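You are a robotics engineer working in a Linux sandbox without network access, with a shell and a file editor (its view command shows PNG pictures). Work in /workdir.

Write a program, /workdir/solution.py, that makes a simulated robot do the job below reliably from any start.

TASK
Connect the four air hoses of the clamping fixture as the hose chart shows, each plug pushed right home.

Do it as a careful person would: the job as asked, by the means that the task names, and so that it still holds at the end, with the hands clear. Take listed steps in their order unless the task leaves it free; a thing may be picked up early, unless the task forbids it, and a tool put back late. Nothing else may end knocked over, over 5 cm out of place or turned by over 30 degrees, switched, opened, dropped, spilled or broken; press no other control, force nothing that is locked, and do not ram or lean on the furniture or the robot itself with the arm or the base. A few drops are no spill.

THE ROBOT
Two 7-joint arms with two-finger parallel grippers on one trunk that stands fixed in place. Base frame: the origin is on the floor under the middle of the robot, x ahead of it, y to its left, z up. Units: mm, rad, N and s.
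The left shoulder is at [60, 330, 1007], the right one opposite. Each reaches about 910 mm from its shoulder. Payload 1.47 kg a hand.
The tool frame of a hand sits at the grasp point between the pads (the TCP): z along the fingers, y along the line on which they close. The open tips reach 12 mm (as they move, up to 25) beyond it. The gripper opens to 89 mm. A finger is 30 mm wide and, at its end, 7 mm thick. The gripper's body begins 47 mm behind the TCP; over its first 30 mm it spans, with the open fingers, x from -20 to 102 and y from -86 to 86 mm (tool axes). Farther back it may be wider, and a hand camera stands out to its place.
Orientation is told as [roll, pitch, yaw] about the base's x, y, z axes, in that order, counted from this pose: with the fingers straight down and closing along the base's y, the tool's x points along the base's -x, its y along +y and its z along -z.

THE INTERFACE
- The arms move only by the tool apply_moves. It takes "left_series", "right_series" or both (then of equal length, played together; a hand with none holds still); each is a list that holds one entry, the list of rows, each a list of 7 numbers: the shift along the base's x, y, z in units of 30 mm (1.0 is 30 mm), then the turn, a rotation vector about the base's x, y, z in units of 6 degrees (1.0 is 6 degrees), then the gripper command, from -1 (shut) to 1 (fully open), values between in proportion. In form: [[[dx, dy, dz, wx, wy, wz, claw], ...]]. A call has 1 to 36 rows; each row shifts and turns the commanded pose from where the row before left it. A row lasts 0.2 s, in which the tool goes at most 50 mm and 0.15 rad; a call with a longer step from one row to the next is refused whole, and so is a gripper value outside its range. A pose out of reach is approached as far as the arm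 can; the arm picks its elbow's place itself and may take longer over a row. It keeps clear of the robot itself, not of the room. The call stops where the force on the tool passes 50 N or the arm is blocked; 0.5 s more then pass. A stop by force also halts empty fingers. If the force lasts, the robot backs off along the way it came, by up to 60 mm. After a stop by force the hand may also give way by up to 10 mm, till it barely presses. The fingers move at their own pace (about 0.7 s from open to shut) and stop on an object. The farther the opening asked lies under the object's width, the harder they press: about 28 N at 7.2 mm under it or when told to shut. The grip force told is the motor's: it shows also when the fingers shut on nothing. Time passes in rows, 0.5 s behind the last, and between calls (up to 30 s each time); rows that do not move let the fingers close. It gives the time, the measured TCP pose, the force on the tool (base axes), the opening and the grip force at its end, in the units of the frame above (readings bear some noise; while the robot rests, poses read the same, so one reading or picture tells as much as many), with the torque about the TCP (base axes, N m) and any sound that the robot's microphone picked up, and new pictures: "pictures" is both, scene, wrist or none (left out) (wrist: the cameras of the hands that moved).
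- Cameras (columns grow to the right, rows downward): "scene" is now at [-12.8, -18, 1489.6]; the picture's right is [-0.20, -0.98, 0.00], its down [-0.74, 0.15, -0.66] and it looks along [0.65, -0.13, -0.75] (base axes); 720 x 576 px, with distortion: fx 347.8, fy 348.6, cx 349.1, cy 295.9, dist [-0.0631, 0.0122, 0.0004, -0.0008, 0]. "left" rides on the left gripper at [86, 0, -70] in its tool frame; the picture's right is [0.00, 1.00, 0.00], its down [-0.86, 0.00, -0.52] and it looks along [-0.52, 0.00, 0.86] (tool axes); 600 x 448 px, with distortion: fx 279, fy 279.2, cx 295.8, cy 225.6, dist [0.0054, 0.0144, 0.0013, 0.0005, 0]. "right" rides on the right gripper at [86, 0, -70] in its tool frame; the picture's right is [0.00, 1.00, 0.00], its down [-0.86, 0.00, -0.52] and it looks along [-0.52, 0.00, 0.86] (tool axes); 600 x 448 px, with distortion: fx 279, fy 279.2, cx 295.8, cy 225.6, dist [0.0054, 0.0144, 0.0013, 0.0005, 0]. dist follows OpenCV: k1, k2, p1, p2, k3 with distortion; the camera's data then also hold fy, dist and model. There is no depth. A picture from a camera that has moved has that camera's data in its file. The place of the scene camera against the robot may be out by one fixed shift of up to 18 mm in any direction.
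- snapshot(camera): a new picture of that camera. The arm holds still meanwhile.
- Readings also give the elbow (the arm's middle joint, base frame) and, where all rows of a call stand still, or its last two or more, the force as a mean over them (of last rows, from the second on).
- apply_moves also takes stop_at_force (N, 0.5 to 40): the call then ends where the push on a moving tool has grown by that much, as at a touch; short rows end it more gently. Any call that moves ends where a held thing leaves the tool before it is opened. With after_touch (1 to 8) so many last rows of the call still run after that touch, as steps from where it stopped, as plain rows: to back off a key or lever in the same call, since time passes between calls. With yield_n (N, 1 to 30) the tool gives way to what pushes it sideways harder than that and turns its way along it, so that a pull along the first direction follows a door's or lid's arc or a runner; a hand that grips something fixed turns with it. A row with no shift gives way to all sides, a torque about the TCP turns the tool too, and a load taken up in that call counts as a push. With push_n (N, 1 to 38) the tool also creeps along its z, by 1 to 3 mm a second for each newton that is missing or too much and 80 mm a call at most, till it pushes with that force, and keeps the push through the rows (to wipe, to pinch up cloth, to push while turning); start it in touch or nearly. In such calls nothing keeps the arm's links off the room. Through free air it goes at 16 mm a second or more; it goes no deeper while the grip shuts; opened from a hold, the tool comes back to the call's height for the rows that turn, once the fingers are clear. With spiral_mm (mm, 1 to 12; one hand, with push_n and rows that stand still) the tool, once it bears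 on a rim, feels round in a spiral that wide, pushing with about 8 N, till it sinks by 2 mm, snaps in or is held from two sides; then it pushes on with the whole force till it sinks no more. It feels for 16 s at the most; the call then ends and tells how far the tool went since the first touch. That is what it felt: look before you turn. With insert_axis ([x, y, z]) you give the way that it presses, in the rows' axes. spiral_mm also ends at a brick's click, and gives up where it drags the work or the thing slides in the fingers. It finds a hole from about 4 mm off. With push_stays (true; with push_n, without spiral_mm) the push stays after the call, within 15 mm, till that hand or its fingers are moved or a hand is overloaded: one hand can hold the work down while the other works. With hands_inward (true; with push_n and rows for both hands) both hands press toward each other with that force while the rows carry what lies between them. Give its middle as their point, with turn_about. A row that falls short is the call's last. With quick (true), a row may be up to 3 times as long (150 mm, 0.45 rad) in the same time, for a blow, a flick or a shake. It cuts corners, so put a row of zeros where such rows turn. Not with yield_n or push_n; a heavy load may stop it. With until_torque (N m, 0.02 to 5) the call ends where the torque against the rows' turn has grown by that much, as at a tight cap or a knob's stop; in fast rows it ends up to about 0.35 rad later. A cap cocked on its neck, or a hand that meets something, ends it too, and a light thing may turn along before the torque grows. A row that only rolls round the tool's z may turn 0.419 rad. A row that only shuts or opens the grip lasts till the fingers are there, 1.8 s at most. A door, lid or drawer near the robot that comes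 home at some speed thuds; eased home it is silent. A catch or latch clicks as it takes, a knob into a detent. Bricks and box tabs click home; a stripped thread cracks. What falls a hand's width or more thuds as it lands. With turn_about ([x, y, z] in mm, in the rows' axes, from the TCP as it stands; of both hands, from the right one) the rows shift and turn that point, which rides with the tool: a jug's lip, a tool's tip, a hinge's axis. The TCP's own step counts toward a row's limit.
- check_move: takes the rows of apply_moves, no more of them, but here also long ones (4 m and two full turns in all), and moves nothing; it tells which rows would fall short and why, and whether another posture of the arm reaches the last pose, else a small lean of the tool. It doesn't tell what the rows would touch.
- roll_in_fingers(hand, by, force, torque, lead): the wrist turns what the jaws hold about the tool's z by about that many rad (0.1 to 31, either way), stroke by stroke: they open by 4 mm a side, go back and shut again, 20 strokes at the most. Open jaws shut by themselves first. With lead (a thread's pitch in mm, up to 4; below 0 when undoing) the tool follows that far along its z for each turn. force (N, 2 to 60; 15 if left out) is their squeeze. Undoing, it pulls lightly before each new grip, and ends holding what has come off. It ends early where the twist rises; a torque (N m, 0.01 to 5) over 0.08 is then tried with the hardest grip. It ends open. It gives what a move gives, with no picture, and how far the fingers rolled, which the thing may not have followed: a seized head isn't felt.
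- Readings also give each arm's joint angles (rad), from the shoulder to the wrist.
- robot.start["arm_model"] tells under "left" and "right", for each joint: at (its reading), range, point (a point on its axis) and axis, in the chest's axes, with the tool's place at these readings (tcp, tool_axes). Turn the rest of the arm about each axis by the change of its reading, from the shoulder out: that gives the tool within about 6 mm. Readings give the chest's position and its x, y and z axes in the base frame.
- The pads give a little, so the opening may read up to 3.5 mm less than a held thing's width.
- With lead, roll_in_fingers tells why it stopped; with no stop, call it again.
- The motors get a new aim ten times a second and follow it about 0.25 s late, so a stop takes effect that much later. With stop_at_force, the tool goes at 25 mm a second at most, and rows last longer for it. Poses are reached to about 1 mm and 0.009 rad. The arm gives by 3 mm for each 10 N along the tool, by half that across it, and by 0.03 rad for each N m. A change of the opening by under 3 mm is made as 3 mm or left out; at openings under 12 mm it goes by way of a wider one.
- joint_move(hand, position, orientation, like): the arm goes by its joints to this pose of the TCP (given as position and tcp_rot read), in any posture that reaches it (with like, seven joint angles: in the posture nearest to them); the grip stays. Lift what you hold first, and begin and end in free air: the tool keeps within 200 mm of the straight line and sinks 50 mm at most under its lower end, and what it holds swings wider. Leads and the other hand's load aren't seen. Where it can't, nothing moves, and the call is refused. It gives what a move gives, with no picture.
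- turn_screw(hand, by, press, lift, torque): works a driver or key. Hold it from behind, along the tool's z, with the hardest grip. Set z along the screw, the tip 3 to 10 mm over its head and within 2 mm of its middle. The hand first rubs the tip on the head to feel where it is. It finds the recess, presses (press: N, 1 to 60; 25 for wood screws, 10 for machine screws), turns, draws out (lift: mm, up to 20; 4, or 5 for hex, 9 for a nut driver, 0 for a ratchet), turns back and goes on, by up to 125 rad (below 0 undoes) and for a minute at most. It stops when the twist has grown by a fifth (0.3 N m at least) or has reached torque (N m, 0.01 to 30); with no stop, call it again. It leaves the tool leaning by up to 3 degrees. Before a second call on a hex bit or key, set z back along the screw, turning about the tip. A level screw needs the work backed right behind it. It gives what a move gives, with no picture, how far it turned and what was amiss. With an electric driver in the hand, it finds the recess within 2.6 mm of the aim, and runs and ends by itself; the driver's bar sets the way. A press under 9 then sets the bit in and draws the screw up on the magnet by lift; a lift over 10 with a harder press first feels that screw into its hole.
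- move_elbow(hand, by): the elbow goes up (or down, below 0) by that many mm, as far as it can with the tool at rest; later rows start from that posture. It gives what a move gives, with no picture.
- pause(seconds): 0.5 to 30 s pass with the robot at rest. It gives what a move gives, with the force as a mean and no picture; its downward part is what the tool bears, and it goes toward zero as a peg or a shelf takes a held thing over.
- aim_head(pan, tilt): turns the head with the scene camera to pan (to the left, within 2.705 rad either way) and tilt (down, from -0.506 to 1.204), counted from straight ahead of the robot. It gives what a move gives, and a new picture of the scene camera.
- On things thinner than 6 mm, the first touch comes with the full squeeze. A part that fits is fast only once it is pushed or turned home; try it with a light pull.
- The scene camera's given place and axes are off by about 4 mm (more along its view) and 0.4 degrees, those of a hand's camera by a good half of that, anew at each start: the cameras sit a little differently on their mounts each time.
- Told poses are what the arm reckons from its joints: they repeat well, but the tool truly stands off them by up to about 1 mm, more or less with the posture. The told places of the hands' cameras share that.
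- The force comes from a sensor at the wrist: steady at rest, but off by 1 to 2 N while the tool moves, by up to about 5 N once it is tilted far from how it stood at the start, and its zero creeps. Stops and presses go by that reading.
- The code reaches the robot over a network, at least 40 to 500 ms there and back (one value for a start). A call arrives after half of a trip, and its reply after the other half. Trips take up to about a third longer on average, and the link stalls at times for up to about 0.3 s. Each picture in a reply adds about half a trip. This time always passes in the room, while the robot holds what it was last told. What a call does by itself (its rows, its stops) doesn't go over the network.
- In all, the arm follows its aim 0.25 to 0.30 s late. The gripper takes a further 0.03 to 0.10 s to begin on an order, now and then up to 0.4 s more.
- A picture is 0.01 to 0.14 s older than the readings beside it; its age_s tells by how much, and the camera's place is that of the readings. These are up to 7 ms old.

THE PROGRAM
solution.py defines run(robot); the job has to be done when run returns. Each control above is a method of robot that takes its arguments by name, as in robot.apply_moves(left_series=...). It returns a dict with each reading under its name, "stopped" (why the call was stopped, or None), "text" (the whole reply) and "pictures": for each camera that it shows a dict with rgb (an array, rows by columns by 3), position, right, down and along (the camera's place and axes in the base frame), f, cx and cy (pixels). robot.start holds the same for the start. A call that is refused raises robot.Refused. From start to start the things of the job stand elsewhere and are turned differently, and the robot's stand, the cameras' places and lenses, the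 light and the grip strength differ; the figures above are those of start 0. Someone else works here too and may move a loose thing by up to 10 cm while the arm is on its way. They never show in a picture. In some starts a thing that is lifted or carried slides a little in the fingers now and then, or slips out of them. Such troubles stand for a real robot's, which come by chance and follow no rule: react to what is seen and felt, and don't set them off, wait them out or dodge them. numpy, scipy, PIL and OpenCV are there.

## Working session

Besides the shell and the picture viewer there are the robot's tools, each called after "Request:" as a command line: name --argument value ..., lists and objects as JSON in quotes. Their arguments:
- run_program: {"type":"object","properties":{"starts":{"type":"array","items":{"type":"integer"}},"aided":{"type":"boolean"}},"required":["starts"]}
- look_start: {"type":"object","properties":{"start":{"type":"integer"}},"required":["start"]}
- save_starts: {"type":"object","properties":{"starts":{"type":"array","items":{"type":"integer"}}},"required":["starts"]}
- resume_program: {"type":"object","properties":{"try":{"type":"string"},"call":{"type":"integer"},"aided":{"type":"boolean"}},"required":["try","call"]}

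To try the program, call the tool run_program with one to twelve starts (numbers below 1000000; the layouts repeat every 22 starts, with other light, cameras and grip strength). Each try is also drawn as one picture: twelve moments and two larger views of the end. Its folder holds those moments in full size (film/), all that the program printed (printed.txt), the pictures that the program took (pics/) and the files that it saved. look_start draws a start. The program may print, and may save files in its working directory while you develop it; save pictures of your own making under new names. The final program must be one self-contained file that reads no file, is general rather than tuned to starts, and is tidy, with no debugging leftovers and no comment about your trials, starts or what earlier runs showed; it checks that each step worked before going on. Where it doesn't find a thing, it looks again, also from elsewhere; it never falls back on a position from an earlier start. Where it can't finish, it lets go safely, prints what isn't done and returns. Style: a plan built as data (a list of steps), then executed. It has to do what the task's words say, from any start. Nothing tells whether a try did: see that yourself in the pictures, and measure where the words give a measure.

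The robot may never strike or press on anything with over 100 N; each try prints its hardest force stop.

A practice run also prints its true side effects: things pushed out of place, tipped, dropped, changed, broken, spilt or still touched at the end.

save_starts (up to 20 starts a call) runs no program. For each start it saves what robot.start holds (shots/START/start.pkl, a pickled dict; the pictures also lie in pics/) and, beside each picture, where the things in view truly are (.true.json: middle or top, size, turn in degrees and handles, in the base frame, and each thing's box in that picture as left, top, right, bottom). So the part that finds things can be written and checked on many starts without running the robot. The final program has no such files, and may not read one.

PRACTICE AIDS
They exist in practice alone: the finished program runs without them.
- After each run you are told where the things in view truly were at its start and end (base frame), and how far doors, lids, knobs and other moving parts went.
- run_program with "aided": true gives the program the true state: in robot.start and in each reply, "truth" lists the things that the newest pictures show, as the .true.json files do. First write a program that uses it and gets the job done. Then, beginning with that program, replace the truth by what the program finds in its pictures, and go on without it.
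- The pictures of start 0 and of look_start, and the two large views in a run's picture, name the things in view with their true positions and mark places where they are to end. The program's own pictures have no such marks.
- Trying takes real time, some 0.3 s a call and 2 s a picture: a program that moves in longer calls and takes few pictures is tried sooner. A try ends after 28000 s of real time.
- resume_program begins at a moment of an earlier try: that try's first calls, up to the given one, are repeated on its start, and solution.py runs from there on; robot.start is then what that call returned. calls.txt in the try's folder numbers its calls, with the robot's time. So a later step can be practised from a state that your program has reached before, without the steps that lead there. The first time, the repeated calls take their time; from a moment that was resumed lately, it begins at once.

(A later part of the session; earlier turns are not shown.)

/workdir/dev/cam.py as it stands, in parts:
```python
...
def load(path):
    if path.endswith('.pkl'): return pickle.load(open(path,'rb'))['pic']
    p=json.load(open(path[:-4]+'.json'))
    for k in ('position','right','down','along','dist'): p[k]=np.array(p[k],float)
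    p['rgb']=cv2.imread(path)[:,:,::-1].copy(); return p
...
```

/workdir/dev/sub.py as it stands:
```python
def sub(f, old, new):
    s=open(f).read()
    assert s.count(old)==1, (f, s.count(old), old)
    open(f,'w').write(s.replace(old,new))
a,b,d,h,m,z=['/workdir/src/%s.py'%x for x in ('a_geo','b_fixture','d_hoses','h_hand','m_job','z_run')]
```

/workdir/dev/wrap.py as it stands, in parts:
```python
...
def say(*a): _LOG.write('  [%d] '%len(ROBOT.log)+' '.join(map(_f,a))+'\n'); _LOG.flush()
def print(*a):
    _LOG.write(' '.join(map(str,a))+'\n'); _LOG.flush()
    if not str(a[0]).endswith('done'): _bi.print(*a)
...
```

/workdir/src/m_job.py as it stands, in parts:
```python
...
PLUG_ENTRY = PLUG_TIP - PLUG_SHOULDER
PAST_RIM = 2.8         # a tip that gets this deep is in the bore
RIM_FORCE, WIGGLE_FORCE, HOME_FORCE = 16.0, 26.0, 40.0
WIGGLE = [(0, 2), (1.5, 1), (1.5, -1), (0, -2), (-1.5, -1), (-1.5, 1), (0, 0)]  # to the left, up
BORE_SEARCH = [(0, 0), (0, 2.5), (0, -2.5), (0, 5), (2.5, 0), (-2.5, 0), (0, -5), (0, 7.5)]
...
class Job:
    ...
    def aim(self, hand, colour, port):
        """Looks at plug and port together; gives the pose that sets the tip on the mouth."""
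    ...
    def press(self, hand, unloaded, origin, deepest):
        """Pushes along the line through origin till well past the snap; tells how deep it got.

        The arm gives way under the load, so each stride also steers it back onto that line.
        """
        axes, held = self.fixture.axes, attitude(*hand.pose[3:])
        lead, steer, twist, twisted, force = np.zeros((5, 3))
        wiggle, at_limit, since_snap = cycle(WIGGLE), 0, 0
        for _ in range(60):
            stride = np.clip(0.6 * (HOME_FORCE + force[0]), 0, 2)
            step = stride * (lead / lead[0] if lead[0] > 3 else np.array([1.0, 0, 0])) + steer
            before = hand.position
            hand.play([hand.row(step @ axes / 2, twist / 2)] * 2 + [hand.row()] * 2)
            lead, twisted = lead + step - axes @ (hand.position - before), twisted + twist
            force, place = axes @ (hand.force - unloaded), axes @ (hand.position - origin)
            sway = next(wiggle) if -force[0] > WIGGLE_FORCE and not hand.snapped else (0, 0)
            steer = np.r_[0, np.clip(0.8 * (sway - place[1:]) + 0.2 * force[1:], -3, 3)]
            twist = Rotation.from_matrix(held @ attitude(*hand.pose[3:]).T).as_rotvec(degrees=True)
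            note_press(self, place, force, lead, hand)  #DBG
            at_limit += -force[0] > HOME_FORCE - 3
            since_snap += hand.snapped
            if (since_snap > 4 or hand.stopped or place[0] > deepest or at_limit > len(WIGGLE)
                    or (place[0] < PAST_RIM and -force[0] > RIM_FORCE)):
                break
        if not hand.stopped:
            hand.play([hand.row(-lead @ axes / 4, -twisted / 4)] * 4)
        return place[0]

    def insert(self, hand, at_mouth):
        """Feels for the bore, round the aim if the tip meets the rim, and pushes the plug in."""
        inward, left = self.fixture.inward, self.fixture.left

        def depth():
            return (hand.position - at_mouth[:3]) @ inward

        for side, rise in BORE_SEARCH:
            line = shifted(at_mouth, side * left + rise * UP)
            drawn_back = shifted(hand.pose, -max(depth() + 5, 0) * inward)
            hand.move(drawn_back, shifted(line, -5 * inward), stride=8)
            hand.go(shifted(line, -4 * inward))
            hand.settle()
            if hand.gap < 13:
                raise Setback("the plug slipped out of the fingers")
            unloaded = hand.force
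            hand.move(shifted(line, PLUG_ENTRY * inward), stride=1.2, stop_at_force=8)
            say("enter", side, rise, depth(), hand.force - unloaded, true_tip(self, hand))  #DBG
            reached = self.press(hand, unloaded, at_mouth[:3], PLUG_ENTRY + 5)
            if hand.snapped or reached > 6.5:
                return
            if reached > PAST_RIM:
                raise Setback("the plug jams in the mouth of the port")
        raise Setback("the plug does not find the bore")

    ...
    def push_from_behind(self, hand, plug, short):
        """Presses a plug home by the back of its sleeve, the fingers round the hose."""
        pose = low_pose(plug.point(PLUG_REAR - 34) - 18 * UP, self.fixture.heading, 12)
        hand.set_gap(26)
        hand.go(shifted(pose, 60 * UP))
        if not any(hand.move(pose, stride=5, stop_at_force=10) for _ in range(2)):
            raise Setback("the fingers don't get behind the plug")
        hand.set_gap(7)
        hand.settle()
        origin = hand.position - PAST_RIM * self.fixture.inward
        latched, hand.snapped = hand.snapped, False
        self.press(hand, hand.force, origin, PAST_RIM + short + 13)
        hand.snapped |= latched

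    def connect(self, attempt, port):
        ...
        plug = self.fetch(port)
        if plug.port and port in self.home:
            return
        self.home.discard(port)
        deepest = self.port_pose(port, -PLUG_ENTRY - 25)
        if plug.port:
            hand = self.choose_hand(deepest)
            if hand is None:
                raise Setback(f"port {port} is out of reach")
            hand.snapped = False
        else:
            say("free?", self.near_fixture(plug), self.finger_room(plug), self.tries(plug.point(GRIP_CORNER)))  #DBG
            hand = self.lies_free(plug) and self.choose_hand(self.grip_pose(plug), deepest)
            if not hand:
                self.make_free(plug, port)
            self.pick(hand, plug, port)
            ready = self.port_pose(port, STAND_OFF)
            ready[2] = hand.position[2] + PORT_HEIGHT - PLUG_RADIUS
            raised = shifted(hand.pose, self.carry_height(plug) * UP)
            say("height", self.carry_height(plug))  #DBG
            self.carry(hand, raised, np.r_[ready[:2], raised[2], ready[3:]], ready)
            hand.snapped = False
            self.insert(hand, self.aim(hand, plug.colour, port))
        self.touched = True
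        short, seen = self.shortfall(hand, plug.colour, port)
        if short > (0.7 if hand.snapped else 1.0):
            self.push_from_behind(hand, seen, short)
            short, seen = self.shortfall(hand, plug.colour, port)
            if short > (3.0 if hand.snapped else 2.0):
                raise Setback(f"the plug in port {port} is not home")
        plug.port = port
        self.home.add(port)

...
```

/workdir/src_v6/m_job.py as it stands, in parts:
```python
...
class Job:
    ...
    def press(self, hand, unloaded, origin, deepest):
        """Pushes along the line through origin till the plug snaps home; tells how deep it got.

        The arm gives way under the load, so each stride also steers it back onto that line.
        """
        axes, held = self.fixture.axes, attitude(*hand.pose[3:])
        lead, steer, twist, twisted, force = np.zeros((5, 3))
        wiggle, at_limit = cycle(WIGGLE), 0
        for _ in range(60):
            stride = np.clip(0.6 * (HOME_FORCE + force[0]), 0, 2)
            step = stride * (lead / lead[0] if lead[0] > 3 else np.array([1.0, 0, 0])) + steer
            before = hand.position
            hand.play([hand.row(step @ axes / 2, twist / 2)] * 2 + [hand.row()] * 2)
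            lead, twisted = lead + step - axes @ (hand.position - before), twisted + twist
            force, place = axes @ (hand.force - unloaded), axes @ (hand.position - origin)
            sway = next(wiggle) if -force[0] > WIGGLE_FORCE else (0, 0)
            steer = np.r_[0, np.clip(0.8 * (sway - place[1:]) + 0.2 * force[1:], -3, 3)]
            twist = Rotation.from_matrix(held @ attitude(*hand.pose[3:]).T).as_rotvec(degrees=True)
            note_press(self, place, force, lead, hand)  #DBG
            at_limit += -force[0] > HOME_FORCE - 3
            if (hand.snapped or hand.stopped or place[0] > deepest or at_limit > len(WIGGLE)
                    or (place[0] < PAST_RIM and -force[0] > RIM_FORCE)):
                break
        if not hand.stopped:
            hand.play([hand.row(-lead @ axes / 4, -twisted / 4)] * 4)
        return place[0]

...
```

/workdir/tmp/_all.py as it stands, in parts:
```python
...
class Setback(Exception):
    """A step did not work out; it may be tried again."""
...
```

```bash
cd /workdir && python3 - <<'E'
exec(open('/workdir/dev/sub.py').read())
sub(m,'''RIM_FORCE, WIGGLE_FORCE, HOME_FORCE = 16.0, 26.0, 40.0
''','''RIM_FORCE, FIRM_FORCE, MOST_FORCE = 16.0, 26.0, 40.0
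''')
s=open(m if m.startswith('/') else '/workdir/'+m).read() if False else None
E
sed -i 's/WIGGLE_FORCE/FIRM_FORCE/g; s/HOME_FORCE/MOST_FORCE/g' src/m_job.py
python3 - <<'E'
exec(open('/workdir/dev/sub.py').read())
sub(m,'''        """Pushes along the line through origin till well past the snap; tells how deep it got.

        The arm gives way under the load, so each stride also steers it back onto that line.
''','''        """Pushes along the line through origin till the plug has snapped in and bears a firm push.

        The arm gives way under the load, so each stride also steers it back onto that line.
        Tells how deep the hand got, and whether it came to that firm push.
''')
sub(m,'''        wiggle, at_limit, since_snap = cycle(WIGGLE), 0, 0
''','''        wiggle, at_limit = cycle(WIGGLE), 0
''')
sub(m,'''            since_snap += hand.snapped
            if (since_snap > 4 or hand.stopped''','''            firm = hand.snapped and -force[0] > FIRM_FORCE
            if (firm or hand.stopped''')
sub(m,'''        return place[0]

''','''        return place[0], firm

''')
sub(m,'''        """Feels for the bore, round the aim if the tip meets the rim, and pushes the plug in."""
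''','''        """Feels for the bore round the aim and pushes the plug in; tells if it sits there firmly."""
''')
sub(m,'''            reached = self.press(hand, unloaded, at_mouth[:3], PLUG_ENTRY + 5)
            if hand.snapped or reached > 6.5:
                return
''','''            reached, firm = self.press(hand, unloaded, at_mouth[:3], PLUG_ENTRY + 5)
            if hand.snapped or reached > 6.5:
                return firm
''')
sub(m,'''        latched, hand.snapped = hand.snapped, False
''','')
sub(m,'''        hand.snapped |= latched
''','')
sub(m,'''                raise Setback(f"port {port} is out of reach")
            hand.snapped = False
''','''                raise Setback(f"port {port} is out of reach")
            hand.snapped = in_doubt = False
''')
sub(m,'''            self.insert(hand, self.aim(hand, plug.colour, port))
''','''            in_doubt = not self.insert(hand, self.aim(hand, plug.colour, port))
            say("doubt", in_doubt)  #DBG
            in_doubt = True  #DBG
''')
sub(m,'''        if short > (0.7 if hand.snapped else 1.0):
''','''        if in_doubt or short > 1.0:
''')
E
sed -n '/def press/,/def check/p' src/m_job.py | grep -v '#DBG$'; dev/build.sh
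```

```text
    def press(self, hand, unloaded, origin, deepest):
        """Pushes along the line through origin till the plug has snapped in and bears a firm push.

        The arm gives way under the load, so each stride also steers it back onto that line.
        Tells how deep the hand got, and whether it came to that firm push.
        """
        axes, held = self.fixture.axes, attitude(*hand.pose[3:])
        lead, steer, twist, twisted, force = np.zeros((5, 3))
        wiggle, at_limit = cycle(WIGGLE), 0
        for _ in range(60):
            stride = np.clip(0.6 * (MOST_FORCE + force[0]), 0, 2)
            step = stride * (lead / lead[0] if lead[0] > 3 else np.array([1.0, 0, 0])) + steer
            before = hand.position
            hand.play([hand.row(step @ axes / 2, twist / 2)] * 2 + [hand.row()] * 2)
            lead, twisted = lead + step - axes @ (hand.position - before), twisted + twist
            force, place = axes @ (hand.force - unloaded), axes @ (hand.position - origin)
            sway = next(wiggle) if -force[0] > FIRM_FORCE and not hand.snapped else (0, 0)
            steer = np.r_[0, np.clip(0.8 * (sway - place[1:]) + 0.2 * force[1:], -3, 3)]
            twist = Rotation.from_matrix(held @ attitude(*hand.pose[3:]).T).as_rotvec(degrees=True)
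            at_limit += -force[0] > MOST_FORCE - 3
            firm = hand.snapped and -force[0] > FIRM_FORCE
            if (firm or hand.stopped or place[0] > deepest or at_limit > len(WIGGLE)
                    or (place[0] < PAST_RIM and -force[0] > RIM_FORCE)):
                break
        if not hand.stopped:
            hand.play([hand.row(-lead @ axes / 4, -twisted / 4)] * 4)
        return place[0], firm

    def insert(self, hand, at_mouth):
        """Feels for the bore round the aim and pushes the plug in; tells if it sits there firmly."""
        inward, left = self.fixture.inward, self.fixture.left

        def depth():
            return (hand.position - at_mouth[:3]) @ inward

        for side, rise in BORE_SEARCH:
            line = shifted(at_mouth, side * left + rise * UP)
            drawn_back = shifted(hand.pose, -max(depth() + 5, 0) * inward)
            hand.move(drawn_back, shifted(line, -5 * inward), stride=8)
            hand.go(shifted(line, -4 * inward))
            hand.settle()
            if hand.gap < 13:
                raise Setback("the plug slipped out of the fingers")
            unloaded = hand.force
            hand.move(shifted(line, PLUG_ENTRY * inward), stride=1.2, stop_at_force=8)
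            reached, firm = self.press(hand, unloaded, at_mouth[:3], PLUG_ENTRY + 5)
            if hand.snapped or reached > 6.5:
                return firm
            if reached > PAST_RIM:
                raise Setback("the plug jams in the mouth of the port")
        raise Setback("the plug does not find the bore")

    def shortfall(self, hand, colour, port):
        """Lets go and looks from above how far the plug stands out of its home place."""
        fixture = self.fixture
        hand.set_gap(28)
        self.lift_off(hand)
        hand.go(shifted(self.port_pose(port, 70), 50 * UP))
        picture = hand.look()
        home = self.find_mouth(picture, port, LABEL_MARKS) - PLUG_SHOULDER * fixture.inward
        seen = TableView(picture, fixture).fit_plug(colour, home, fixture.heading)
        short, side, _ = fixture.axes @ (home - seen.centre)
        if seen.match < (0.45 if hand.snapped else 0.6) or abs(side) > 4 or short > 12:
            raise Setback(f"the plug did not stay in port {port}")
        return short, seen

    def push_from_behind(self, hand, plug, short):
        """Presses a plug home by the back of its sleeve, the fingers round the hose."""
        pose = low_pose(plug.point(PLUG_REAR - 34) - 18 * UP, self.fixture.heading, 12)
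        hand.set_gap(26)
        hand.go(shifted(pose, 60 * UP))
        if not any(hand.move(pose, stride=5, stop_at_force=10) for _ in range(2)):
            raise Setback("the fingers don't get behind the plug")
        hand.set_gap(7)
        hand.settle()
        origin = hand.position - PAST_RIM * self.fixture.inward
        self.press(hand, hand.force, origin, PAST_RIM + short + 13)

    def connect(self, attempt, port):
        """Puts the right plug into a port and sees that it is home."""
        plug = self.fetch(port)
        if plug.port and port in self.home:
            return
        self.home.discard(port)
        deepest = self.port_pose(port, -PLUG_ENTRY - 25)
        if plug.port:
            hand = self.choose_hand(deepest)
            if hand is None:
                raise Setback(f"port {port} is out of reach")
            hand.snapped = in_doubt = False
        else:
            hand = self.lies_free(plug) and self.choose_hand(self.grip_pose(plug), deepest)
            if not hand:
                self.make_free(plug, port)
            self.pick(hand, plug, port)
            ready = self.port_pose(port, STAND_OFF)
            ready[2] = hand.position[2] + PORT_HEIGHT - PLUG_RADIUS
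            raised = shifted(hand.pose, self.carry_height(plug) * UP)
            self.carry(hand, raised, np.r_[ready[:2], raised[2], ready[3:]], ready)
            hand.snapped = False
            in_doubt = not self.insert(hand, self.aim(hand, plug.colour, port))
        self.touched = True
        short, seen = self.shortfall(hand, plug.colour, port)
        if in_doubt or short > 1.0:
            self.push_from_behind(hand, seen, short)
            short, seen = self.shortfall(hand, plug.colour, port)
            if short > (3.0 if hand.snapped else 2.0):
                raise Setback(f"the plug in port {port} is not home")
        plug.port = port
        self.home.add(port)

    def check(self, attempt):
```

Request:
run_program --starts '[186,165,171,175,176,177]' --aided true

```text
start 186: the program ran to its end; ended at 1135 s after 609 calls; force stops 0; side effects: none; picture: runs/046_start186/film.png
truly, at the start (base frame, mm): blue air hose middle [488.0, -79.0, 743.0]; blue hose plug middle [421.0, 131.0, 748.0], turned -162.0 degrees; blue hose plug middle [555.0, -288.0, 748.0], turned 18.0 degrees; yellow air hose middle [559.0, -37.0, 744.0]; yellow hose plug middle [511.0, 178.0, 748.0], turned 11.0 degrees; yellow hose plug middle [613.0, -250.0, 748.0], turned -157.0 degrees; blue air hose middle [467.0, -190.0, 743.0]; blue hose plug middle [439.0, 28.0, 748.0], turned -172.0 degrees; blue hose plug middle [496.0, -408.0, 748.0], turned 7.0 degrees; yellow air hose middle [597.0, -230.0, 743.0]; yellow hose plug middle [588.0, -11.0, 748.0], turned 2.0 degrees; yellow hose plug middle [605.0, -450.0, 748.0], turned -178.0 degrees
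truly, at the end (base frame, mm): blue air hose middle [520.0, -11.0, 768.0]; blue hose plug middle [625.0, 45.0, 787.0], turned 90.0 degrees; blue hose plug middle [625.0, -54.0, 787.0], turned 90.0 degrees; yellow air hose middle [531.0, 3.0, 767.0]; yellow hose plug middle [625.0, 142.0, 787.0], turned -87.0 degrees; yellow hose plug middle [625.0, -98.0, 787.0], turned 92.0 degrees; blue air hose middle [531.0, -168.0, 773.0]; blue hose plug middle [625.0, -142.0, 787.0], turned -89.0 degrees; blue hose plug middle [625.0, -285.0, 787.0], turned -90.0 degrees; yellow air hose middle [526.0, -278.0, 764.0]; yellow hose plug middle [625.0, -186.0, 787.0], turned -89.0 degrees; yellow hose plug middle [625.0, -382.0, 787.0], turned -91.0 degrees
make room for plug 2: the plug had to be drawn from the fixture first
yellow plug into port 2: the plug had to be laid free first
blue plug into port 1: the plug had to be laid free first
blue plug into port 1: the plug had to be laid free first
blue plug into port 1: the plug had to be laid free first
make room for plug D: the plug had to be drawn from the fixture first

start 165: the program ran to its end; ended at 1382 s after 647 calls; force stops 0; side effects: none; picture: runs/046_start165/film.png
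truly, at the start (base frame, mm): blue air hose middle [606.0, 93.0, 743.0]; blue hose plug middle [600.0, 313.0, 748.0], turned -178.0 degrees; blue hose plug middle [612.0, -127.0, 748.0], turned 1.0 degrees; yellow air hose middle [546.0, -26.0, 743.0]; yellow hose plug middle [563.0, 193.0, 748.0], turned -5.0 degrees; yellow hose plug middle [529.0, -245.0, 748.0], turned 176.0 degrees; blue air hose middle [493.0, -168.0, 743.0]; blue hose plug middle [497.0, 52.0, 748.0], turned 179.0 degrees; blue hose plug middle [489.0, -388.0, 748.0], turned -1.0 degrees; yellow air hose middle [586.0, -278.0, 743.0]; yellow hose plug middle [556.0, -60.0, 748.0], turned 8.0 degrees; yellow hose plug middle [615.0, -496.0, 748.0], turned -172.0 degrees
truly, at the end (base frame, mm): blue air hose middle [563.0, 36.0, 765.0]; blue hose plug middle [675.0, 95.0, 787.0], turned -90.0 degrees; blue hose plug middle [675.0, -4.0, 787.0], turned -92.0 degrees; yellow air hose middle [576.0, 65.0, 764.0]; yellow hose plug middle [675.0, 192.0, 787.0], turned -90.0 degrees; yellow hose plug middle [675.0, -48.0, 787.0], turned 91.0 degrees; blue air hose middle [565.0, -171.0, 764.0]; blue hose plug middle [675.0, -92.0, 787.0], turned 89.0 degrees; blue hose plug middle [675.0, -235.0, 787.0], turned 91.0 degrees; yellow air hose middle [569.0, -237.0, 763.0]; yellow hose plug middle [675.0, -136.0, 787.0], turned -86.0 degrees; yellow hose plug middle [675.0, -332.0, 787.0], turned -90.0 degrees
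make room for plug 1: the plug had to be drawn from the fixture first
blue plug into port 1: the plug had to be laid free first
yellow plug into port 2: the plug had to be laid free first
blue plug into port 3: the fingers came down on something
blue plug into port 1: the fingers came down on something
blue plug into port 3: the plug had to be laid free first
blue plug into port 3: the plug had to be laid free first
blue plug into port 3: the plug had to be laid free first

start 171: the program ran to its end; ended at 1239 s after 600 calls; force stops 0; side effects: none; picture: runs/046_start171/film.png
truly, at the start (base frame, mm): blue air hose middle [609.0, 93.0, 743.0]; blue hose plug middle [609.0, 313.0, 748.0], turned -180.0 degrees; blue hose plug middle [610.0, -127.0, 748.0], turned 0.0 degrees; yellow air hose middle [494.0, -12.0, 743.0]; yellow hose plug middle [478.0, 207.0, 748.0], turned 4.0 degrees; yellow hose plug middle [509.0, -232.0, 748.0], turned -175.0 degrees; blue air hose middle [526.0, -318.0, 743.0]; blue hose plug middle [551.0, -99.0, 748.0], turned 174.0 degrees; blue hose plug middle [502.0, -537.0, 748.0], turned -6.0 degrees; yellow air hose middle [647.0, -283.0, 743.0]; yellow hose plug middle [639.0, -63.0, 748.0], turned 2.0 degrees; yellow hose plug middle [655.0, -503.0, 748.0], turned -177.0 degrees
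truly, at the end (base frame, mm): blue air hose middle [563.0, 37.0, 763.0]; blue hose plug middle [675.0, 95.0, 787.0], turned -90.0 degrees; blue hose plug middle [675.0, -4.0, 787.0], turned -91.0 degrees; yellow air hose middle [602.0, 34.0, 777.0]; yellow hose plug middle [675.0, 192.0, 787.0], turned -84.0 degrees; yellow hose plug middle [675.0, -48.0, 787.0], turned 89.0 degrees; blue air hose middle [565.0, -152.0, 768.0]; blue hose plug middle [675.0, -92.0, 787.0], turned -86.0 degrees; blue hose plug middle [675.0, -235.0, 787.0], turned -90.0 degrees; yellow air hose middle [593.0, -190.0, 776.0]; yellow hose plug middle [675.0, -135.0, 787.0], turned -94.0 degrees; yellow hose plug middle [675.0, -332.0, 787.0], turned -89.0 degrees
make room for plug 4: the plug had to be drawn from the fixture first
yellow plug into port 4: the plug had to be laid free first
blue plug into port 1: the plug had to be laid free first
blue plug into port 1: the plug did not stay in port 1
yellow plug into port 2: the plug had to be laid free first

start 175: the program ran to its end; ended at 1599 s after 784 calls; force stops 3, the hardest at 74 N; side effects: none; picture: runs/046_start175/film.png
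truly, at the start (base frame, mm): blue air hose middle [457.0, 64.0, 745.0]; blue hose plug middle [453.0, 283.0, 748.0], turned -172.0 degrees; blue hose plug middle [462.0, -154.0, 748.0], turned 4.0 degrees; yellow air hose middle [531.0, 160.0, 743.0]; yellow hose plug middle [489.0, 376.0, 748.0], turned 11.0 degrees; yellow hose plug middle [573.0, -56.0, 748.0], turned -169.0 degrees; blue air hose middle [444.0, -88.0, 745.0]; blue hose plug middle [447.0, 132.0, 748.0], turned -179.0 degrees; blue hose plug middle [451.0, -308.0, 748.0], turned 5.0 degrees; yellow air hose middle [488.0, -87.0, 743.0]; yellow hose plug middle [493.0, 132.0, 748.0], turned -2.0 degrees; yellow hose plug middle [483.0, -307.0, 748.0], turned 179.0 degrees
truly, at the end (base frame, mm): blue air hose middle [516.0, 117.0, 789.0]; blue hose plug middle [624.0, 195.0, 787.0], turned -91.0 degrees; blue hose plug middle [624.0, 96.0, 787.0], turned 92.0 degrees; yellow air hose middle [557.0, 132.0, 784.0]; yellow hose plug middle [625.0, 292.0, 787.0], turned -87.0 degrees; yellow hose plug middle [625.0, 52.0, 787.0], turned -94.0 degrees; blue air hose middle [514.0, -64.0, 768.0]; blue hose plug middle [625.0, 8.0, 787.0], turned 90.0 degrees; blue hose plug middle [625.0, -135.0, 787.0], turned 88.0 degrees; yellow air hose middle [541.0, -96.0, 766.0]; yellow hose plug middle [625.0, -35.0, 787.0], turned -88.0 degrees; yellow hose plug middle [625.0, -232.0, 787.0], turned -91.0 degrees
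make room for plug 2: the plug had to be drawn from the fixture first
yellow plug into port 4: the plug had to be laid free first
blue plug into port 3: the fingers came down on something
blue plug into port 3: the fingers did not close on the plug
blue plug into port 3: the plug had to be laid free first
blue plug into port 1: the plug had to be laid free first
blue plug into port 3: the plug had to be laid free first
blue plug into port 3: the plug had to be laid free first
blue plug into port 3: the plug had to be laid free first
blue plug into port 3: the plug had to be laid free first
blue plug into port 3: the plug had to be laid free first
yellow plug into port A: the plug had to be laid free first
check the hoses against the chart: 3 of 4 hoses are connected
check the hoses against the chart: 3 of 4 hoses are connected
blue plug into port 3: the plug had to be laid free first

start 176: the program ran to its end; ended at 910 s after 518 calls; force stops 0; side effects: none; picture: runs/046_start176/film.png
truly, at the start (base frame, mm): blue air hose middle [601.0, -53.0, 743.0]; blue hose plug middle [595.0, 167.0, 748.0], turned -178.0 degrees; blue hose plug middle [607.0, -273.0, 748.0], turned 1.0 degrees; yellow air hose middle [536.0, 71.0, 743.0]; yellow hose plug middle [538.0, 291.0, 748.0], turned -1.0 degrees; yellow hose plug middle [533.0, -149.0, 748.0], turned 180.0 degrees; blue air hose middle [492.0, -313.0, 743.0]; blue hose plug middle [497.0, -93.0, 748.0], turned 179.0 degrees; blue hose plug middle [488.0, -533.0, 748.0], turned -1.0 degrees; yellow air hose middle [553.0, -184.0, 743.0]; yellow hose plug middle [591.0, 32.0, 748.0], turned -10.0 degrees; yellow hose plug middle [515.0, -401.0, 748.0], turned 171.0 degrees
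truly, at the end (base frame, mm): blue air hose middle [565.0, -17.0, 766.0]; blue hose plug middle [675.0, 45.0, 787.0], turned -90.0 degrees; blue hose plug middle [675.0, -54.0, 787.0], turned 93.0 degrees; yellow air hose middle [576.0, 17.0, 764.0]; yellow hose plug middle [675.0, 142.0, 787.0], turned -89.0 degrees; yellow hose plug middle [675.0, -98.0, 787.0], turned -91.0 degrees; blue air hose middle [565.0, -220.0, 764.0]; blue hose plug middle [675.0, -142.0, 787.0], turned -87.0 degrees; blue hose plug middle [675.0, -285.0, 787.0], turned -93.0 degrees; yellow air hose middle [569.0, -290.0, 766.0]; yellow hose plug middle [675.0, -186.0, 787.0], turned -89.0 degrees; yellow hose plug middle [675.0, -382.0, 787.0], turned -90.0 degrees
yellow plug into port 4: the plug slipped out of the fingers
yellow plug into port 4: the plug had to be laid free first

start 177: the program ran to its end; ended at 921 s after 539 calls; force stops 0; side effects: none; picture: runs/046_start177/film.png
truly, at the start (base frame, mm): blue air hose middle [463.0, 44.0, 743.0]; blue hose plug middle [444.0, 264.0, 748.0], turned 4.0 degrees; blue hose plug middle [490.0, -175.0, 748.0], turned 6.0 degrees; yellow air hose middle [481.0, 194.0, 743.0]; yellow hose plug middle [461.0, 413.0, 748.0], turned 4.0 degrees; yellow hose plug middle [493.0, -26.0, 748.0], turned 3.0 degrees; blue air hose middle [483.0, -278.0, 743.0]; blue hose plug middle [451.0, -60.0, 748.0], turned -171.0 degrees; blue hose plug middle [515.0, -496.0, 748.0], turned 8.0 degrees; yellow air hose middle [549.0, -244.0, 743.0]; yellow hose plug middle [546.0, -24.0, 748.0], turned 1.0 degrees; yellow hose plug middle [551.0, -464.0, 748.0], turned -179.0 degrees
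truly, at the end (base frame, mm): blue air hose middle [520.0, 65.0, 766.0]; blue hose plug middle [625.0, 145.0, 787.0], turned -89.0 degrees; blue hose plug middle [625.0, 46.0, 787.0], turned 90.0 degrees; yellow air hose middle [526.0, 116.0, 764.0]; yellow hose plug middle [625.0, 242.0, 787.0], turned -90.0 degrees; yellow hose plug middle [625.0, 2.0, 787.0], turned 93.0 degrees; blue air hose middle [521.0, -85.0, 770.0]; blue hose plug middle [625.0, -42.0, 787.0], turned -88.0 degrees; blue hose plug middle [625.0, -185.0, 787.0], turned -92.0 degrees; yellow air hose middle [519.0, -191.0, 764.0]; yellow hose plug middle [625.0, -86.0, 787.0], turned -85.0 degrees; yellow hose plug middle [625.0, -282.0, 787.0], turned -91.0 degrees
blue plug into port 1: the plug had to be laid free first
blue plug into port 1: the plug had to be laid free first
```

```bash
cd /workdir; sed -i '/in_doubt = True  #DBG/d' src/m_job.py; grep -c "doubt True" runs/046_*/dbg.txt; grep -n -B7 -A4 "STOPPED" runs/046_*/dbg.txt | cut -c1-230 | sed 's/runs.046_//' | head -90
```

```text
runs/046_start165/dbg.txt:0
runs/046_start171/dbg.txt:2
runs/046_start175/dbg.txt:2
runs/046_start176/dbg.txt:1
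runs/046_start177/dbg.txt:0
runs/046_start186/dbg.txt:0
start171/dbg.txt-345-  [509]      press [16.1 -0.   0.1] [-16.   -1.2  -2.6] [8.7 0.9 6.3] ([675.0, -332.0, 787.0], 90) SNAP 
start171/dbg.txt-346-  [510]      press [16.2 -0.   0.2] [-20.3  -1.4  -2.4] [10.6  1.   7.1] ([675.0, -332.0, 787.0], 90) SNAP 
start171/dbg.txt-347-  [511]      press [16.3 -0.   0.2] [-22.   -1.3  -3.2] [12.5  0.9  7.7] ([675.0, -332.0, 787.0], 90) SNAP 
start171/dbg.txt-348-  [512]      press [16.6 -0.   0.1] [-26.2  -1.2  -1.5] [14.2  0.8  8.3] ([675.0, -332.0, 787.0], 90) SNAP 
start171/dbg.txt-349-  [513] doubt False
start171/dbg.txt-350-  [517] mouth D -0.74 0.77 0.83
start171/dbg.txt-351-  [517] short -1.17 -0.52 0.82 ([675.0, -332.0, 787.0], 90)
start171/dbg.txt:352:  [521] STOPPED stopped in row 2 (right hand): the held thing left the tool; the commanded pose is now the measured one
start171/dbg.txt-353-  [524]      press [ 4.8 -0.2  0. ] [-1.8  0.3  0. ] [0.  0.2 0. ] ([675.0, -332.0, 787.0], 90) SNAP 
start171/dbg.txt-354-  [525]      press [6.4 0.1 0.1] [-2.6 -0.4  0.2] [ 0.4  0.1 -0.1] ([675.0, -332.0, 787.0], 90) SNAP 
start171/dbg.txt-355-  [526]      press [ 8.2 -0.3  0.1] [-1.3  0.1  0.2] [ 0.6  0.4 -0.1] ([675.0, -332.0, 787.0], 90) SNAP 
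start171/dbg.txt-356-  [527]      press [10.   0.3 -0.2] [-2.6 -0.9  0.7] [0.8 0.  0.1] ([675.0, -332.0, 787.0], 90) SNAP 
--
start175/dbg.txt-405-  [652]      press [18.   0.3  0.6] [-34.2  -0.2  -0.9] [24.3  3.7 14.8] ([623.0, 292.0, 788.0], 87)  
start175/dbg.txt-406-  [653]      press [17.9  0.4  0.4] [-36.2  -1.1   2. ] [26.4  4.8 14.8] ([623.0, 292.0, 788.0], 87)  
start175/dbg.txt-407-  [654]      press [17.9  0.3  0.4] [-40.8   0.8   7. ] [28.4  4.6 14.4] ([623.0, 292.0, 788.0], 87)  
start175/dbg.txt-408-  [655]      press [17.9  0.3  0.4] [-39.7   1.8   5.6] [28.4  3.3 14.7] ([623.0, 292.0, 788.0], 87)  
start175/dbg.txt-409-  [656]      press [18.   0.3  0.5] [-38.3   2.4   3.7] [28.5  2.3 16.3] ([623.0, 292.0, 788.0], 87)  
start175/dbg.txt-410-  [657]      press [18.   0.3  0.5] [-38.4   2.7   3.5] [29.5  2.6 17.2] ([623.0, 292.0, 788.0], 87)  
start175/dbg.txt-411-  [658]      press [18.   0.3  0.6] [-36.7   2.9   1.5] [30.5  2.9 19.6] ([623.0, 292.0, 788.0], 87)  
start175/dbg.txt:412:  [659] STOPPED stopped in row 4 (left hand): the arm was blocked (hand on something outside); the commanded pose is now the measured one
start175/dbg.txt-413-  [659]      press [17.9  0.3  0.5] [-37.2   1.2   2.3] [32.6  4.6 21.6] ([623.0, 292.0, 788.0], 87)  stopped in row 4 (left hand): the arm was blocked (hand on something outside); the commanded pose 
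start175/dbg.txt-414-  [659] doubt True
start175/dbg.txt-415-  [663] mouth A -1.71 0.83 0.89
start175/dbg.txt-416-  [663] short 0.96 0.09 0.91 ([623.0, 292.0, 787.0], 88)
--
start175/dbg.txt-423-  [675]      press [ 8.8 -0.1  0.9] [-13.    0.8  -1.4] [ 8.  -0.   5.6] ([623.0, 292.0, 787.0], 91)  
start175/dbg.txt-424-  [676]      press [8.9 1.2 0.4] [-16.5   0.8  -1.5] [ 9.9 -1.1  6.4] ([623.0, 292.0, 787.0], 91)  
start175/dbg.txt-425-  [677]      press [9.1 1.2 0.3] [-20.9   2.9  -0.5] [11.7 -2.1  7.2] ([623.0, 292.0, 787.0], 92)  
start175/dbg.txt-426-  [678]      press [9.2 1.3 0.3] [-25.    4.2   0.2] [13.6 -3.   8.1] ([623.0, 292.0, 787.0], 92)  
start175/dbg.txt-427-  [679]      press [9.2 1.3 0.3] [-28.7   5.    0.4] [15.6 -3.6  9.1] ([623.0, 292.0, 787.0], 92)  
start175/dbg.txt-428-  [680]      press [9.4 1.2 0.5] [-30.5   5.8  -2.8] [17.4 -4.  11.5] ([623.0, 292.0, 787.0], 91)  
start175/dbg.txt-429-  [681]      press [10.7  1.   0.9] [-30.6   3.8  -4.3] [18.1 -2.9 12.3] ([625.0, 292.0, 787.0], 90) SNAP 
start175/dbg.txt:430:  [682] STOPPED stopped in row 4 (left hand): the held thing left the tool; the commanded pose is now the measured one
start175/dbg.txt-431-  [686] mouth A -1.69 0.64 0.90
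start175/dbg.txt-432-  [686] short -0.13 -0.10 0.93 ([625.0, 292.0, 786.0], 92)
start175/dbg.txt-433-yellow plug into port A: done
start175/dbg.txt-434-  [689] survey b B:98-1:97 c77 | b (-134,189,77):86-C:98 c70 | y 2:88-A:92 c62 | y D:89-4:92 c65
--
start175/dbg.txt-473-  [742]      press [15.   0.5  1.8] [-27.    1.3  -1.1] [13.8  4.   7.8] ([621.0, 8.0, 788.0], 86)  
start175/dbg.txt-474-  [743]      press [15.6  0.5  1.9] [-27.7  -0.5  -1.4] [15.2  5.7  7.9] ([621.0, 8.0, 788.0], 86)  
start175/dbg.txt-475-  [744]      press [17.2  0.6  1.8] [-30.2  -0.2   1.5] [15.6  7.1  6.5] ([621.0, 8.0, 788.0], 86)  
start175/dbg.txt-476-  [745]      press [20.2  0.4  0.8] [-28.3  -1.4   1.2] [14.6  7.7  5.6] ([623.0, 8.0, 788.0], 88)  
start175/dbg.txt-477-  [746] doubt True
start175/dbg.txt-478-  [750] mouth 3 -1.38 0.90 0.91
start175/dbg.txt-479-  [750] short 1.20 0.12 0.98 ([623.0, 8.0, 787.0], 88)
start175/dbg.txt:480:  [754] STOPPED stopped in row 2 (left hand): the held thing left the tool; the commanded pose is now the measured one
start175/dbg.txt-481-  [757]      press [ 4.7  0.3 -0.1] [ 0.2 -0.1 -0.4] [ 0.1 -0.3  0.1] ([623.0, 8.0, 787.0], 89)  
start175/dbg.txt-482-  [758]      press [ 7.   0.  -0.2] [-0.1  0.4 -0.6] [-0.2 -0.3  0.2] ([623.0, 8.0, 787.0], 90)  
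start175/dbg.txt-483-  [759]      press [ 8.8  0.  -0.2] [ 0.1  0.2 -0.6] [ 0.  -0.2  0.2] ([623.0, 8.0, 787.0], 90)  
start175/dbg.txt-484-  [760]      press [ 9.8  0.2 -0.3] [-2.2  0.3 -0. ] [ 1.  -0.4  0.4] ([623.0, 8.0, 787.0], 90)  
--
start175/dbg.txt-490-  [766]      press [11.6 -0.2  0.3] [-18.6   0.4  -2.4] [11.2  4.   6.6] ([625.0, 8.0, 787.0], 89) SNAP 
start175/dbg.txt-491-  [767]      press [11.7 -0.4 -0.2] [-22.3   0.2  -1.9] [13.1  5.1  7.6] ([625.0, 8.0, 787.0], 90) SNAP 
start175/dbg.txt-492-  [768]      press [11.7 -0.3 -0.2] [-24.2  -1.8  -3.3] [15.1  6.2  8.5] ([625.0, 8.0, 787.0], 90) SNAP 
start175/dbg.txt-493-  [769]      press [11.8 -0.3 -0.1] [-29.   -0.7  -1.5] [17.   6.9  9.1] ([625.0, 8.0, 787.0], 90) SNAP 
start175/dbg.txt-494-  [774] mouth 3 -1.30 1.23 0.91
start175/dbg.txt-495-  [774] short -0.18 0.27 0.97 ([625.0, 8.0, 787.0], 90)
start175/dbg.txt-496-blue plug into port 3: done
start175/dbg.txt:497:  [775] STOPPED stopped in row 5 (left hand): the force on the tool passed its limit at 74 N (the readings are from after the stop); the commanded pose is now the measured one
start175/dbg.txt:498:  [776] STOPPED stopped in row 3 (left hand): the force on the tool passed its limit at 71 N (the readings are from after the stop); the commanded pose is now the measured one
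start175/dbg.txt:499:  [777] STOPPED stopped in row 3 (left hand): the force on the tool passed its limit at 62 N (the readings are from after the stop); the commanded pose is now the measured one
start175/dbg.txt-500-  [780] survey b B:91-1:95 c66 | b 3:95-C:98 c77 | y A:92-2:87 c61 | y D:89-4:92 c58
start175/dbg.txt-501-make room for plug A: done
start175/dbg.txt-502-make room for plug D: done
start175/dbg.txt-503-make room for plug C: done
--
start186/dbg.txt-43-  [65]      press [11.9 -0.3  0.9] [-25.8  -2.8  -0.1] [13.6  0.4  7.6] ([621.0, -186.0, 787.0], 89)  
start186/dbg.txt-44-  [66]      press [16.2 -0.5  1.5] [-21.5  -1.5  -2.5] [11.3  0.3  7.3] ([625.0, -186.0, 788.0], 88) SNAP 
start186/dbg.txt-45-  [67]      press [16.5 -0.5  1.6] [-24.3  -2.2  -1. ] [13.   0.4  6.8] ([625.0, -186.0, 788.0], 88) SNAP 
start186/dbg.txt-46-  [68]      press [17.5 -0.4  0.7] [-27.9  -2.7   0.4] [14.   0.3  7.3] ([625.0, -186.0, 787.0], 90) SNAP 
start186/dbg.txt-47-  [69] doubt False
start186/dbg.txt-48-  [73] mouth 4 0.49 0.98 0.88
start186/dbg.txt-49-  [73] short 0.35 0.32 0.90 ([625.0, -186.0, 787.0], 90)
start186/dbg.txt:50:  [77] STOPPED stopped in row 2 (right hand): the held thing left the tool; the commanded pose is now the measured one
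start186/dbg.txt-51-  [80]      press [ 3.8 -0.  -0.3] [-2.6 -0.2  0.7] [1.  0.  0.3] ([625.0, -186.0, 787.0], 90) SNAP 
start186/dbg.txt-52-  [81]      press [ 6.2 -0.1  0.6] [-1.8  0.   0.4] [ 0.6  0.1 -0.2] ([625.0, -186.0, 787.0], 90) SNAP 
start186/dbg.txt-53-  [82]      press [ 8.8 -0.   0.6] [-2.  -0.4  0.5] [ 0.   0.1 -0.6] ([625.0, -186.0, 787.0], 90) SNAP 
start186/dbg.txt-54-  [83]      press [ 9.7 -0.  -0.2] [-3.2 -0.6  1.4] [ 1.1 -0.  -0.2] ([625.0, -186.0, 787.0], 90) SNAP 
```

```bash
cd /workdir && python3 - <<'E'
import pickle,numpy as np,glob,os
np.set_printoptions(suppress=True,precision=1,linewidth=200)
L=pickle.load(open('runs/046_start175/log.pkl','rb'))
for i in list(range(745,758))+list(range(767,781)):
    n,kw,r=L[i]
    if 'left_position' in r: print(i+1,n,[len(v[0]) for k,v in kw.items() if 'series' in k],np.array(r['left_position']),np.array(r['left_contact_force']),np.array(r['left_moment']),r['left_finger_gap'],(r.get('stopped') or '')[:70])
    else: print(i+1,n)
print([os.path.basename(f) for f in sorted(glob.glob('runs/046_start175/pics/*.png'),key=lambda x:int(os.path.basename(x).split('_')[0]))][-12:])
E
cat dev/mont.py | head -20
```

```text
746 apply_moves [4] [610.3   8.8 809.6] [-2.1  3.6  0.2] [-0.1 -0.1 -0. ] 15.7 
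747 apply_moves [2] [610.    8.9 809.6] [-0.6  1.2  0.7] [-0.1  0.1  0. ] 27.7 
748 apply_moves [4] [610.   13.1 881.7] [-1.2  6.5 -2.7] [-0.1  0.2  0.1] 28.3 
749 apply_moves [3] [522.8   3.8 861.2] [0.2 1.3 0.2] [-0.1  0.1 -0. ] 27.7 
750 snapshot
751 apply_moves [2] [522.7   3.6 861.3] [0.6 1.  0.6] [-0.1  0.1 -0. ] 27.7 
752 apply_moves [2] [576.6   9.6 856. ] [0.5 0.7 0.6] [-0.1  0.1 -0. ] 27.7 
753 apply_moves [12] [577.1   8.8 798.8] [ 2.1 -0.3  2.6] [-0.1  0.1  0. ] 24.9 
754 apply_moves [2] [576.3   9.3 797.4] [-0.4  0.9  1.1] [-0.2  0.1 -0. ] 6.7 stopped in row 2 (left hand): the held thing left the tool; the comman
755 apply_moves [3] [576.2   9.2 797.6] [-0.1  1.   1. ] [-0.2  0.1 -0. ] 6.7 
756 apply_moves [3] [576.2   9.2 797.6] [-0.3  1.   0.9] [-0.2  0.1 -0. ] 6.7 
757 apply_moves [4] [578.1   9.5 797.5] [0.1 0.8 0.6] [-0.1  0.1  0. ] 6.7 
758 apply_moves [4] [580.4   9.2 797.4] [-0.1  1.2  0.4] [-0.1  0.1  0. ] 6.7 
768 apply_moves [4] [585.1   8.9 797.4] [-24.2  -0.8  -2.5] [-0.2  0.5 -0.1] 6.7 
769 apply_moves [4] [585.2   8.9 797.5] [-29.1   0.3  -0.4] [-0.1  0.5 -0. ] 6.7 
770 apply_moves [4] [584.7   8.8 797.4] [-1.   1.1  0.2] [-0.1  0.1  0. ] 6.7 
771 apply_moves [2] [584.7   8.7 797.5] [0.2 0.6 0.5] [-0.1  0.1 -0. ] 28.0 
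772 apply_moves [5] [585.   10.2 883.7] [ 0.1  3.  -1.7] [-0.2  0.1  0. ] 28.3 
773 apply_moves [2] [523.9   7.8 859.9] [ 1.3  2.1 -0.4] [-0.1  0.1 -0. ] 28.0 
774 snapshot
775 apply_moves [10, 10] [487.3  86.4 913.2] [  8.7  -1.6 -11.9] [-0.5  0.4 -0.4] 79.2 stopped in row 5 (left hand): the force on the tool passed its limit a
776 apply_moves [8, 8] [482.6 100.9 911.7] [ 10.2  -3.4 -13.8] [-0.6  0.4 -0.5] 78.1 stopped in row 3 (left hand): the force on the tool passed its limit a
777 apply_moves [7, 7] [475.6 110.6 921. ] [-0.5  0.5  0.3] [-0.1  0.   0. ] 88.8 stopped in row 3 (left hand): the force on the tool passed its limit a
778 apply_moves [7, 7] [ 413.5  232.4 1099.1] [0.3 0.8 0.6] [-0.1  0.1 -0. ] 88.8 
779 snapshot
780 snapshot
781 apply_moves [1, 1] [ 415.3  229.3 1100.1] [0.3 0.5 0.6] [-0.1  0.1 -0. ] 88.8 
['755_right.png', '760_left.png', '774_left.png', '775_right.png', '779_left.png', '787_left.png', '812_left.png', '836_left.png', '841_left.png', '842_right.png', '845_left.png', '846_right.png']
import sys,cv2,numpy as np
def mont(files,out,cols=3,s=1.0,flip=True):
    ims=[]
    for f in files:
        im=cv2.imread(f) if isinstance(f,str) else f
        if flip and im.shape[1]==600: im=np.ascontiguousarray(im[::-1,::-1])
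        if s!=1: im=cv2.resize(im,None,fx=s,fy=s,interpolation=cv2.INTER_AREA if s<1 else cv2.INTER_CUBIC)
        if isinstance(f,str): cv2.putText(im,f.split('/')[-1][:-4],(4,14),0,0.5,(0,255,0),1)
        ims.append(im)
    H=max(i.shape[0] for i in ims);W=max(i.shape[1] for i in ims)
    rows=(len(ims)+cols-1)//cols
    M=np.zeros((rows*H,cols*W,3),np.uint8)
    for k,i in enumerate(ims): M[k//cols*H:k//cols*H+i.shape[0],k%cols*W:k%cols*W+i.shape[1]]=i
    cv2.imwrite(out,M)
if __name__=='__main__':
    mont(sys.argv[4:],sys.argv[1],int(sys.argv[2]),float(sys.argv[3]))
```

```bash
cd /workdir && P=runs/046_start175/pics; python3 dev/mont.py tmp/m.png 2 1.0 $P/774_left.png $P/812_left.png $P/836_left.png $P/841_left.png
```

```text
(no output)
```

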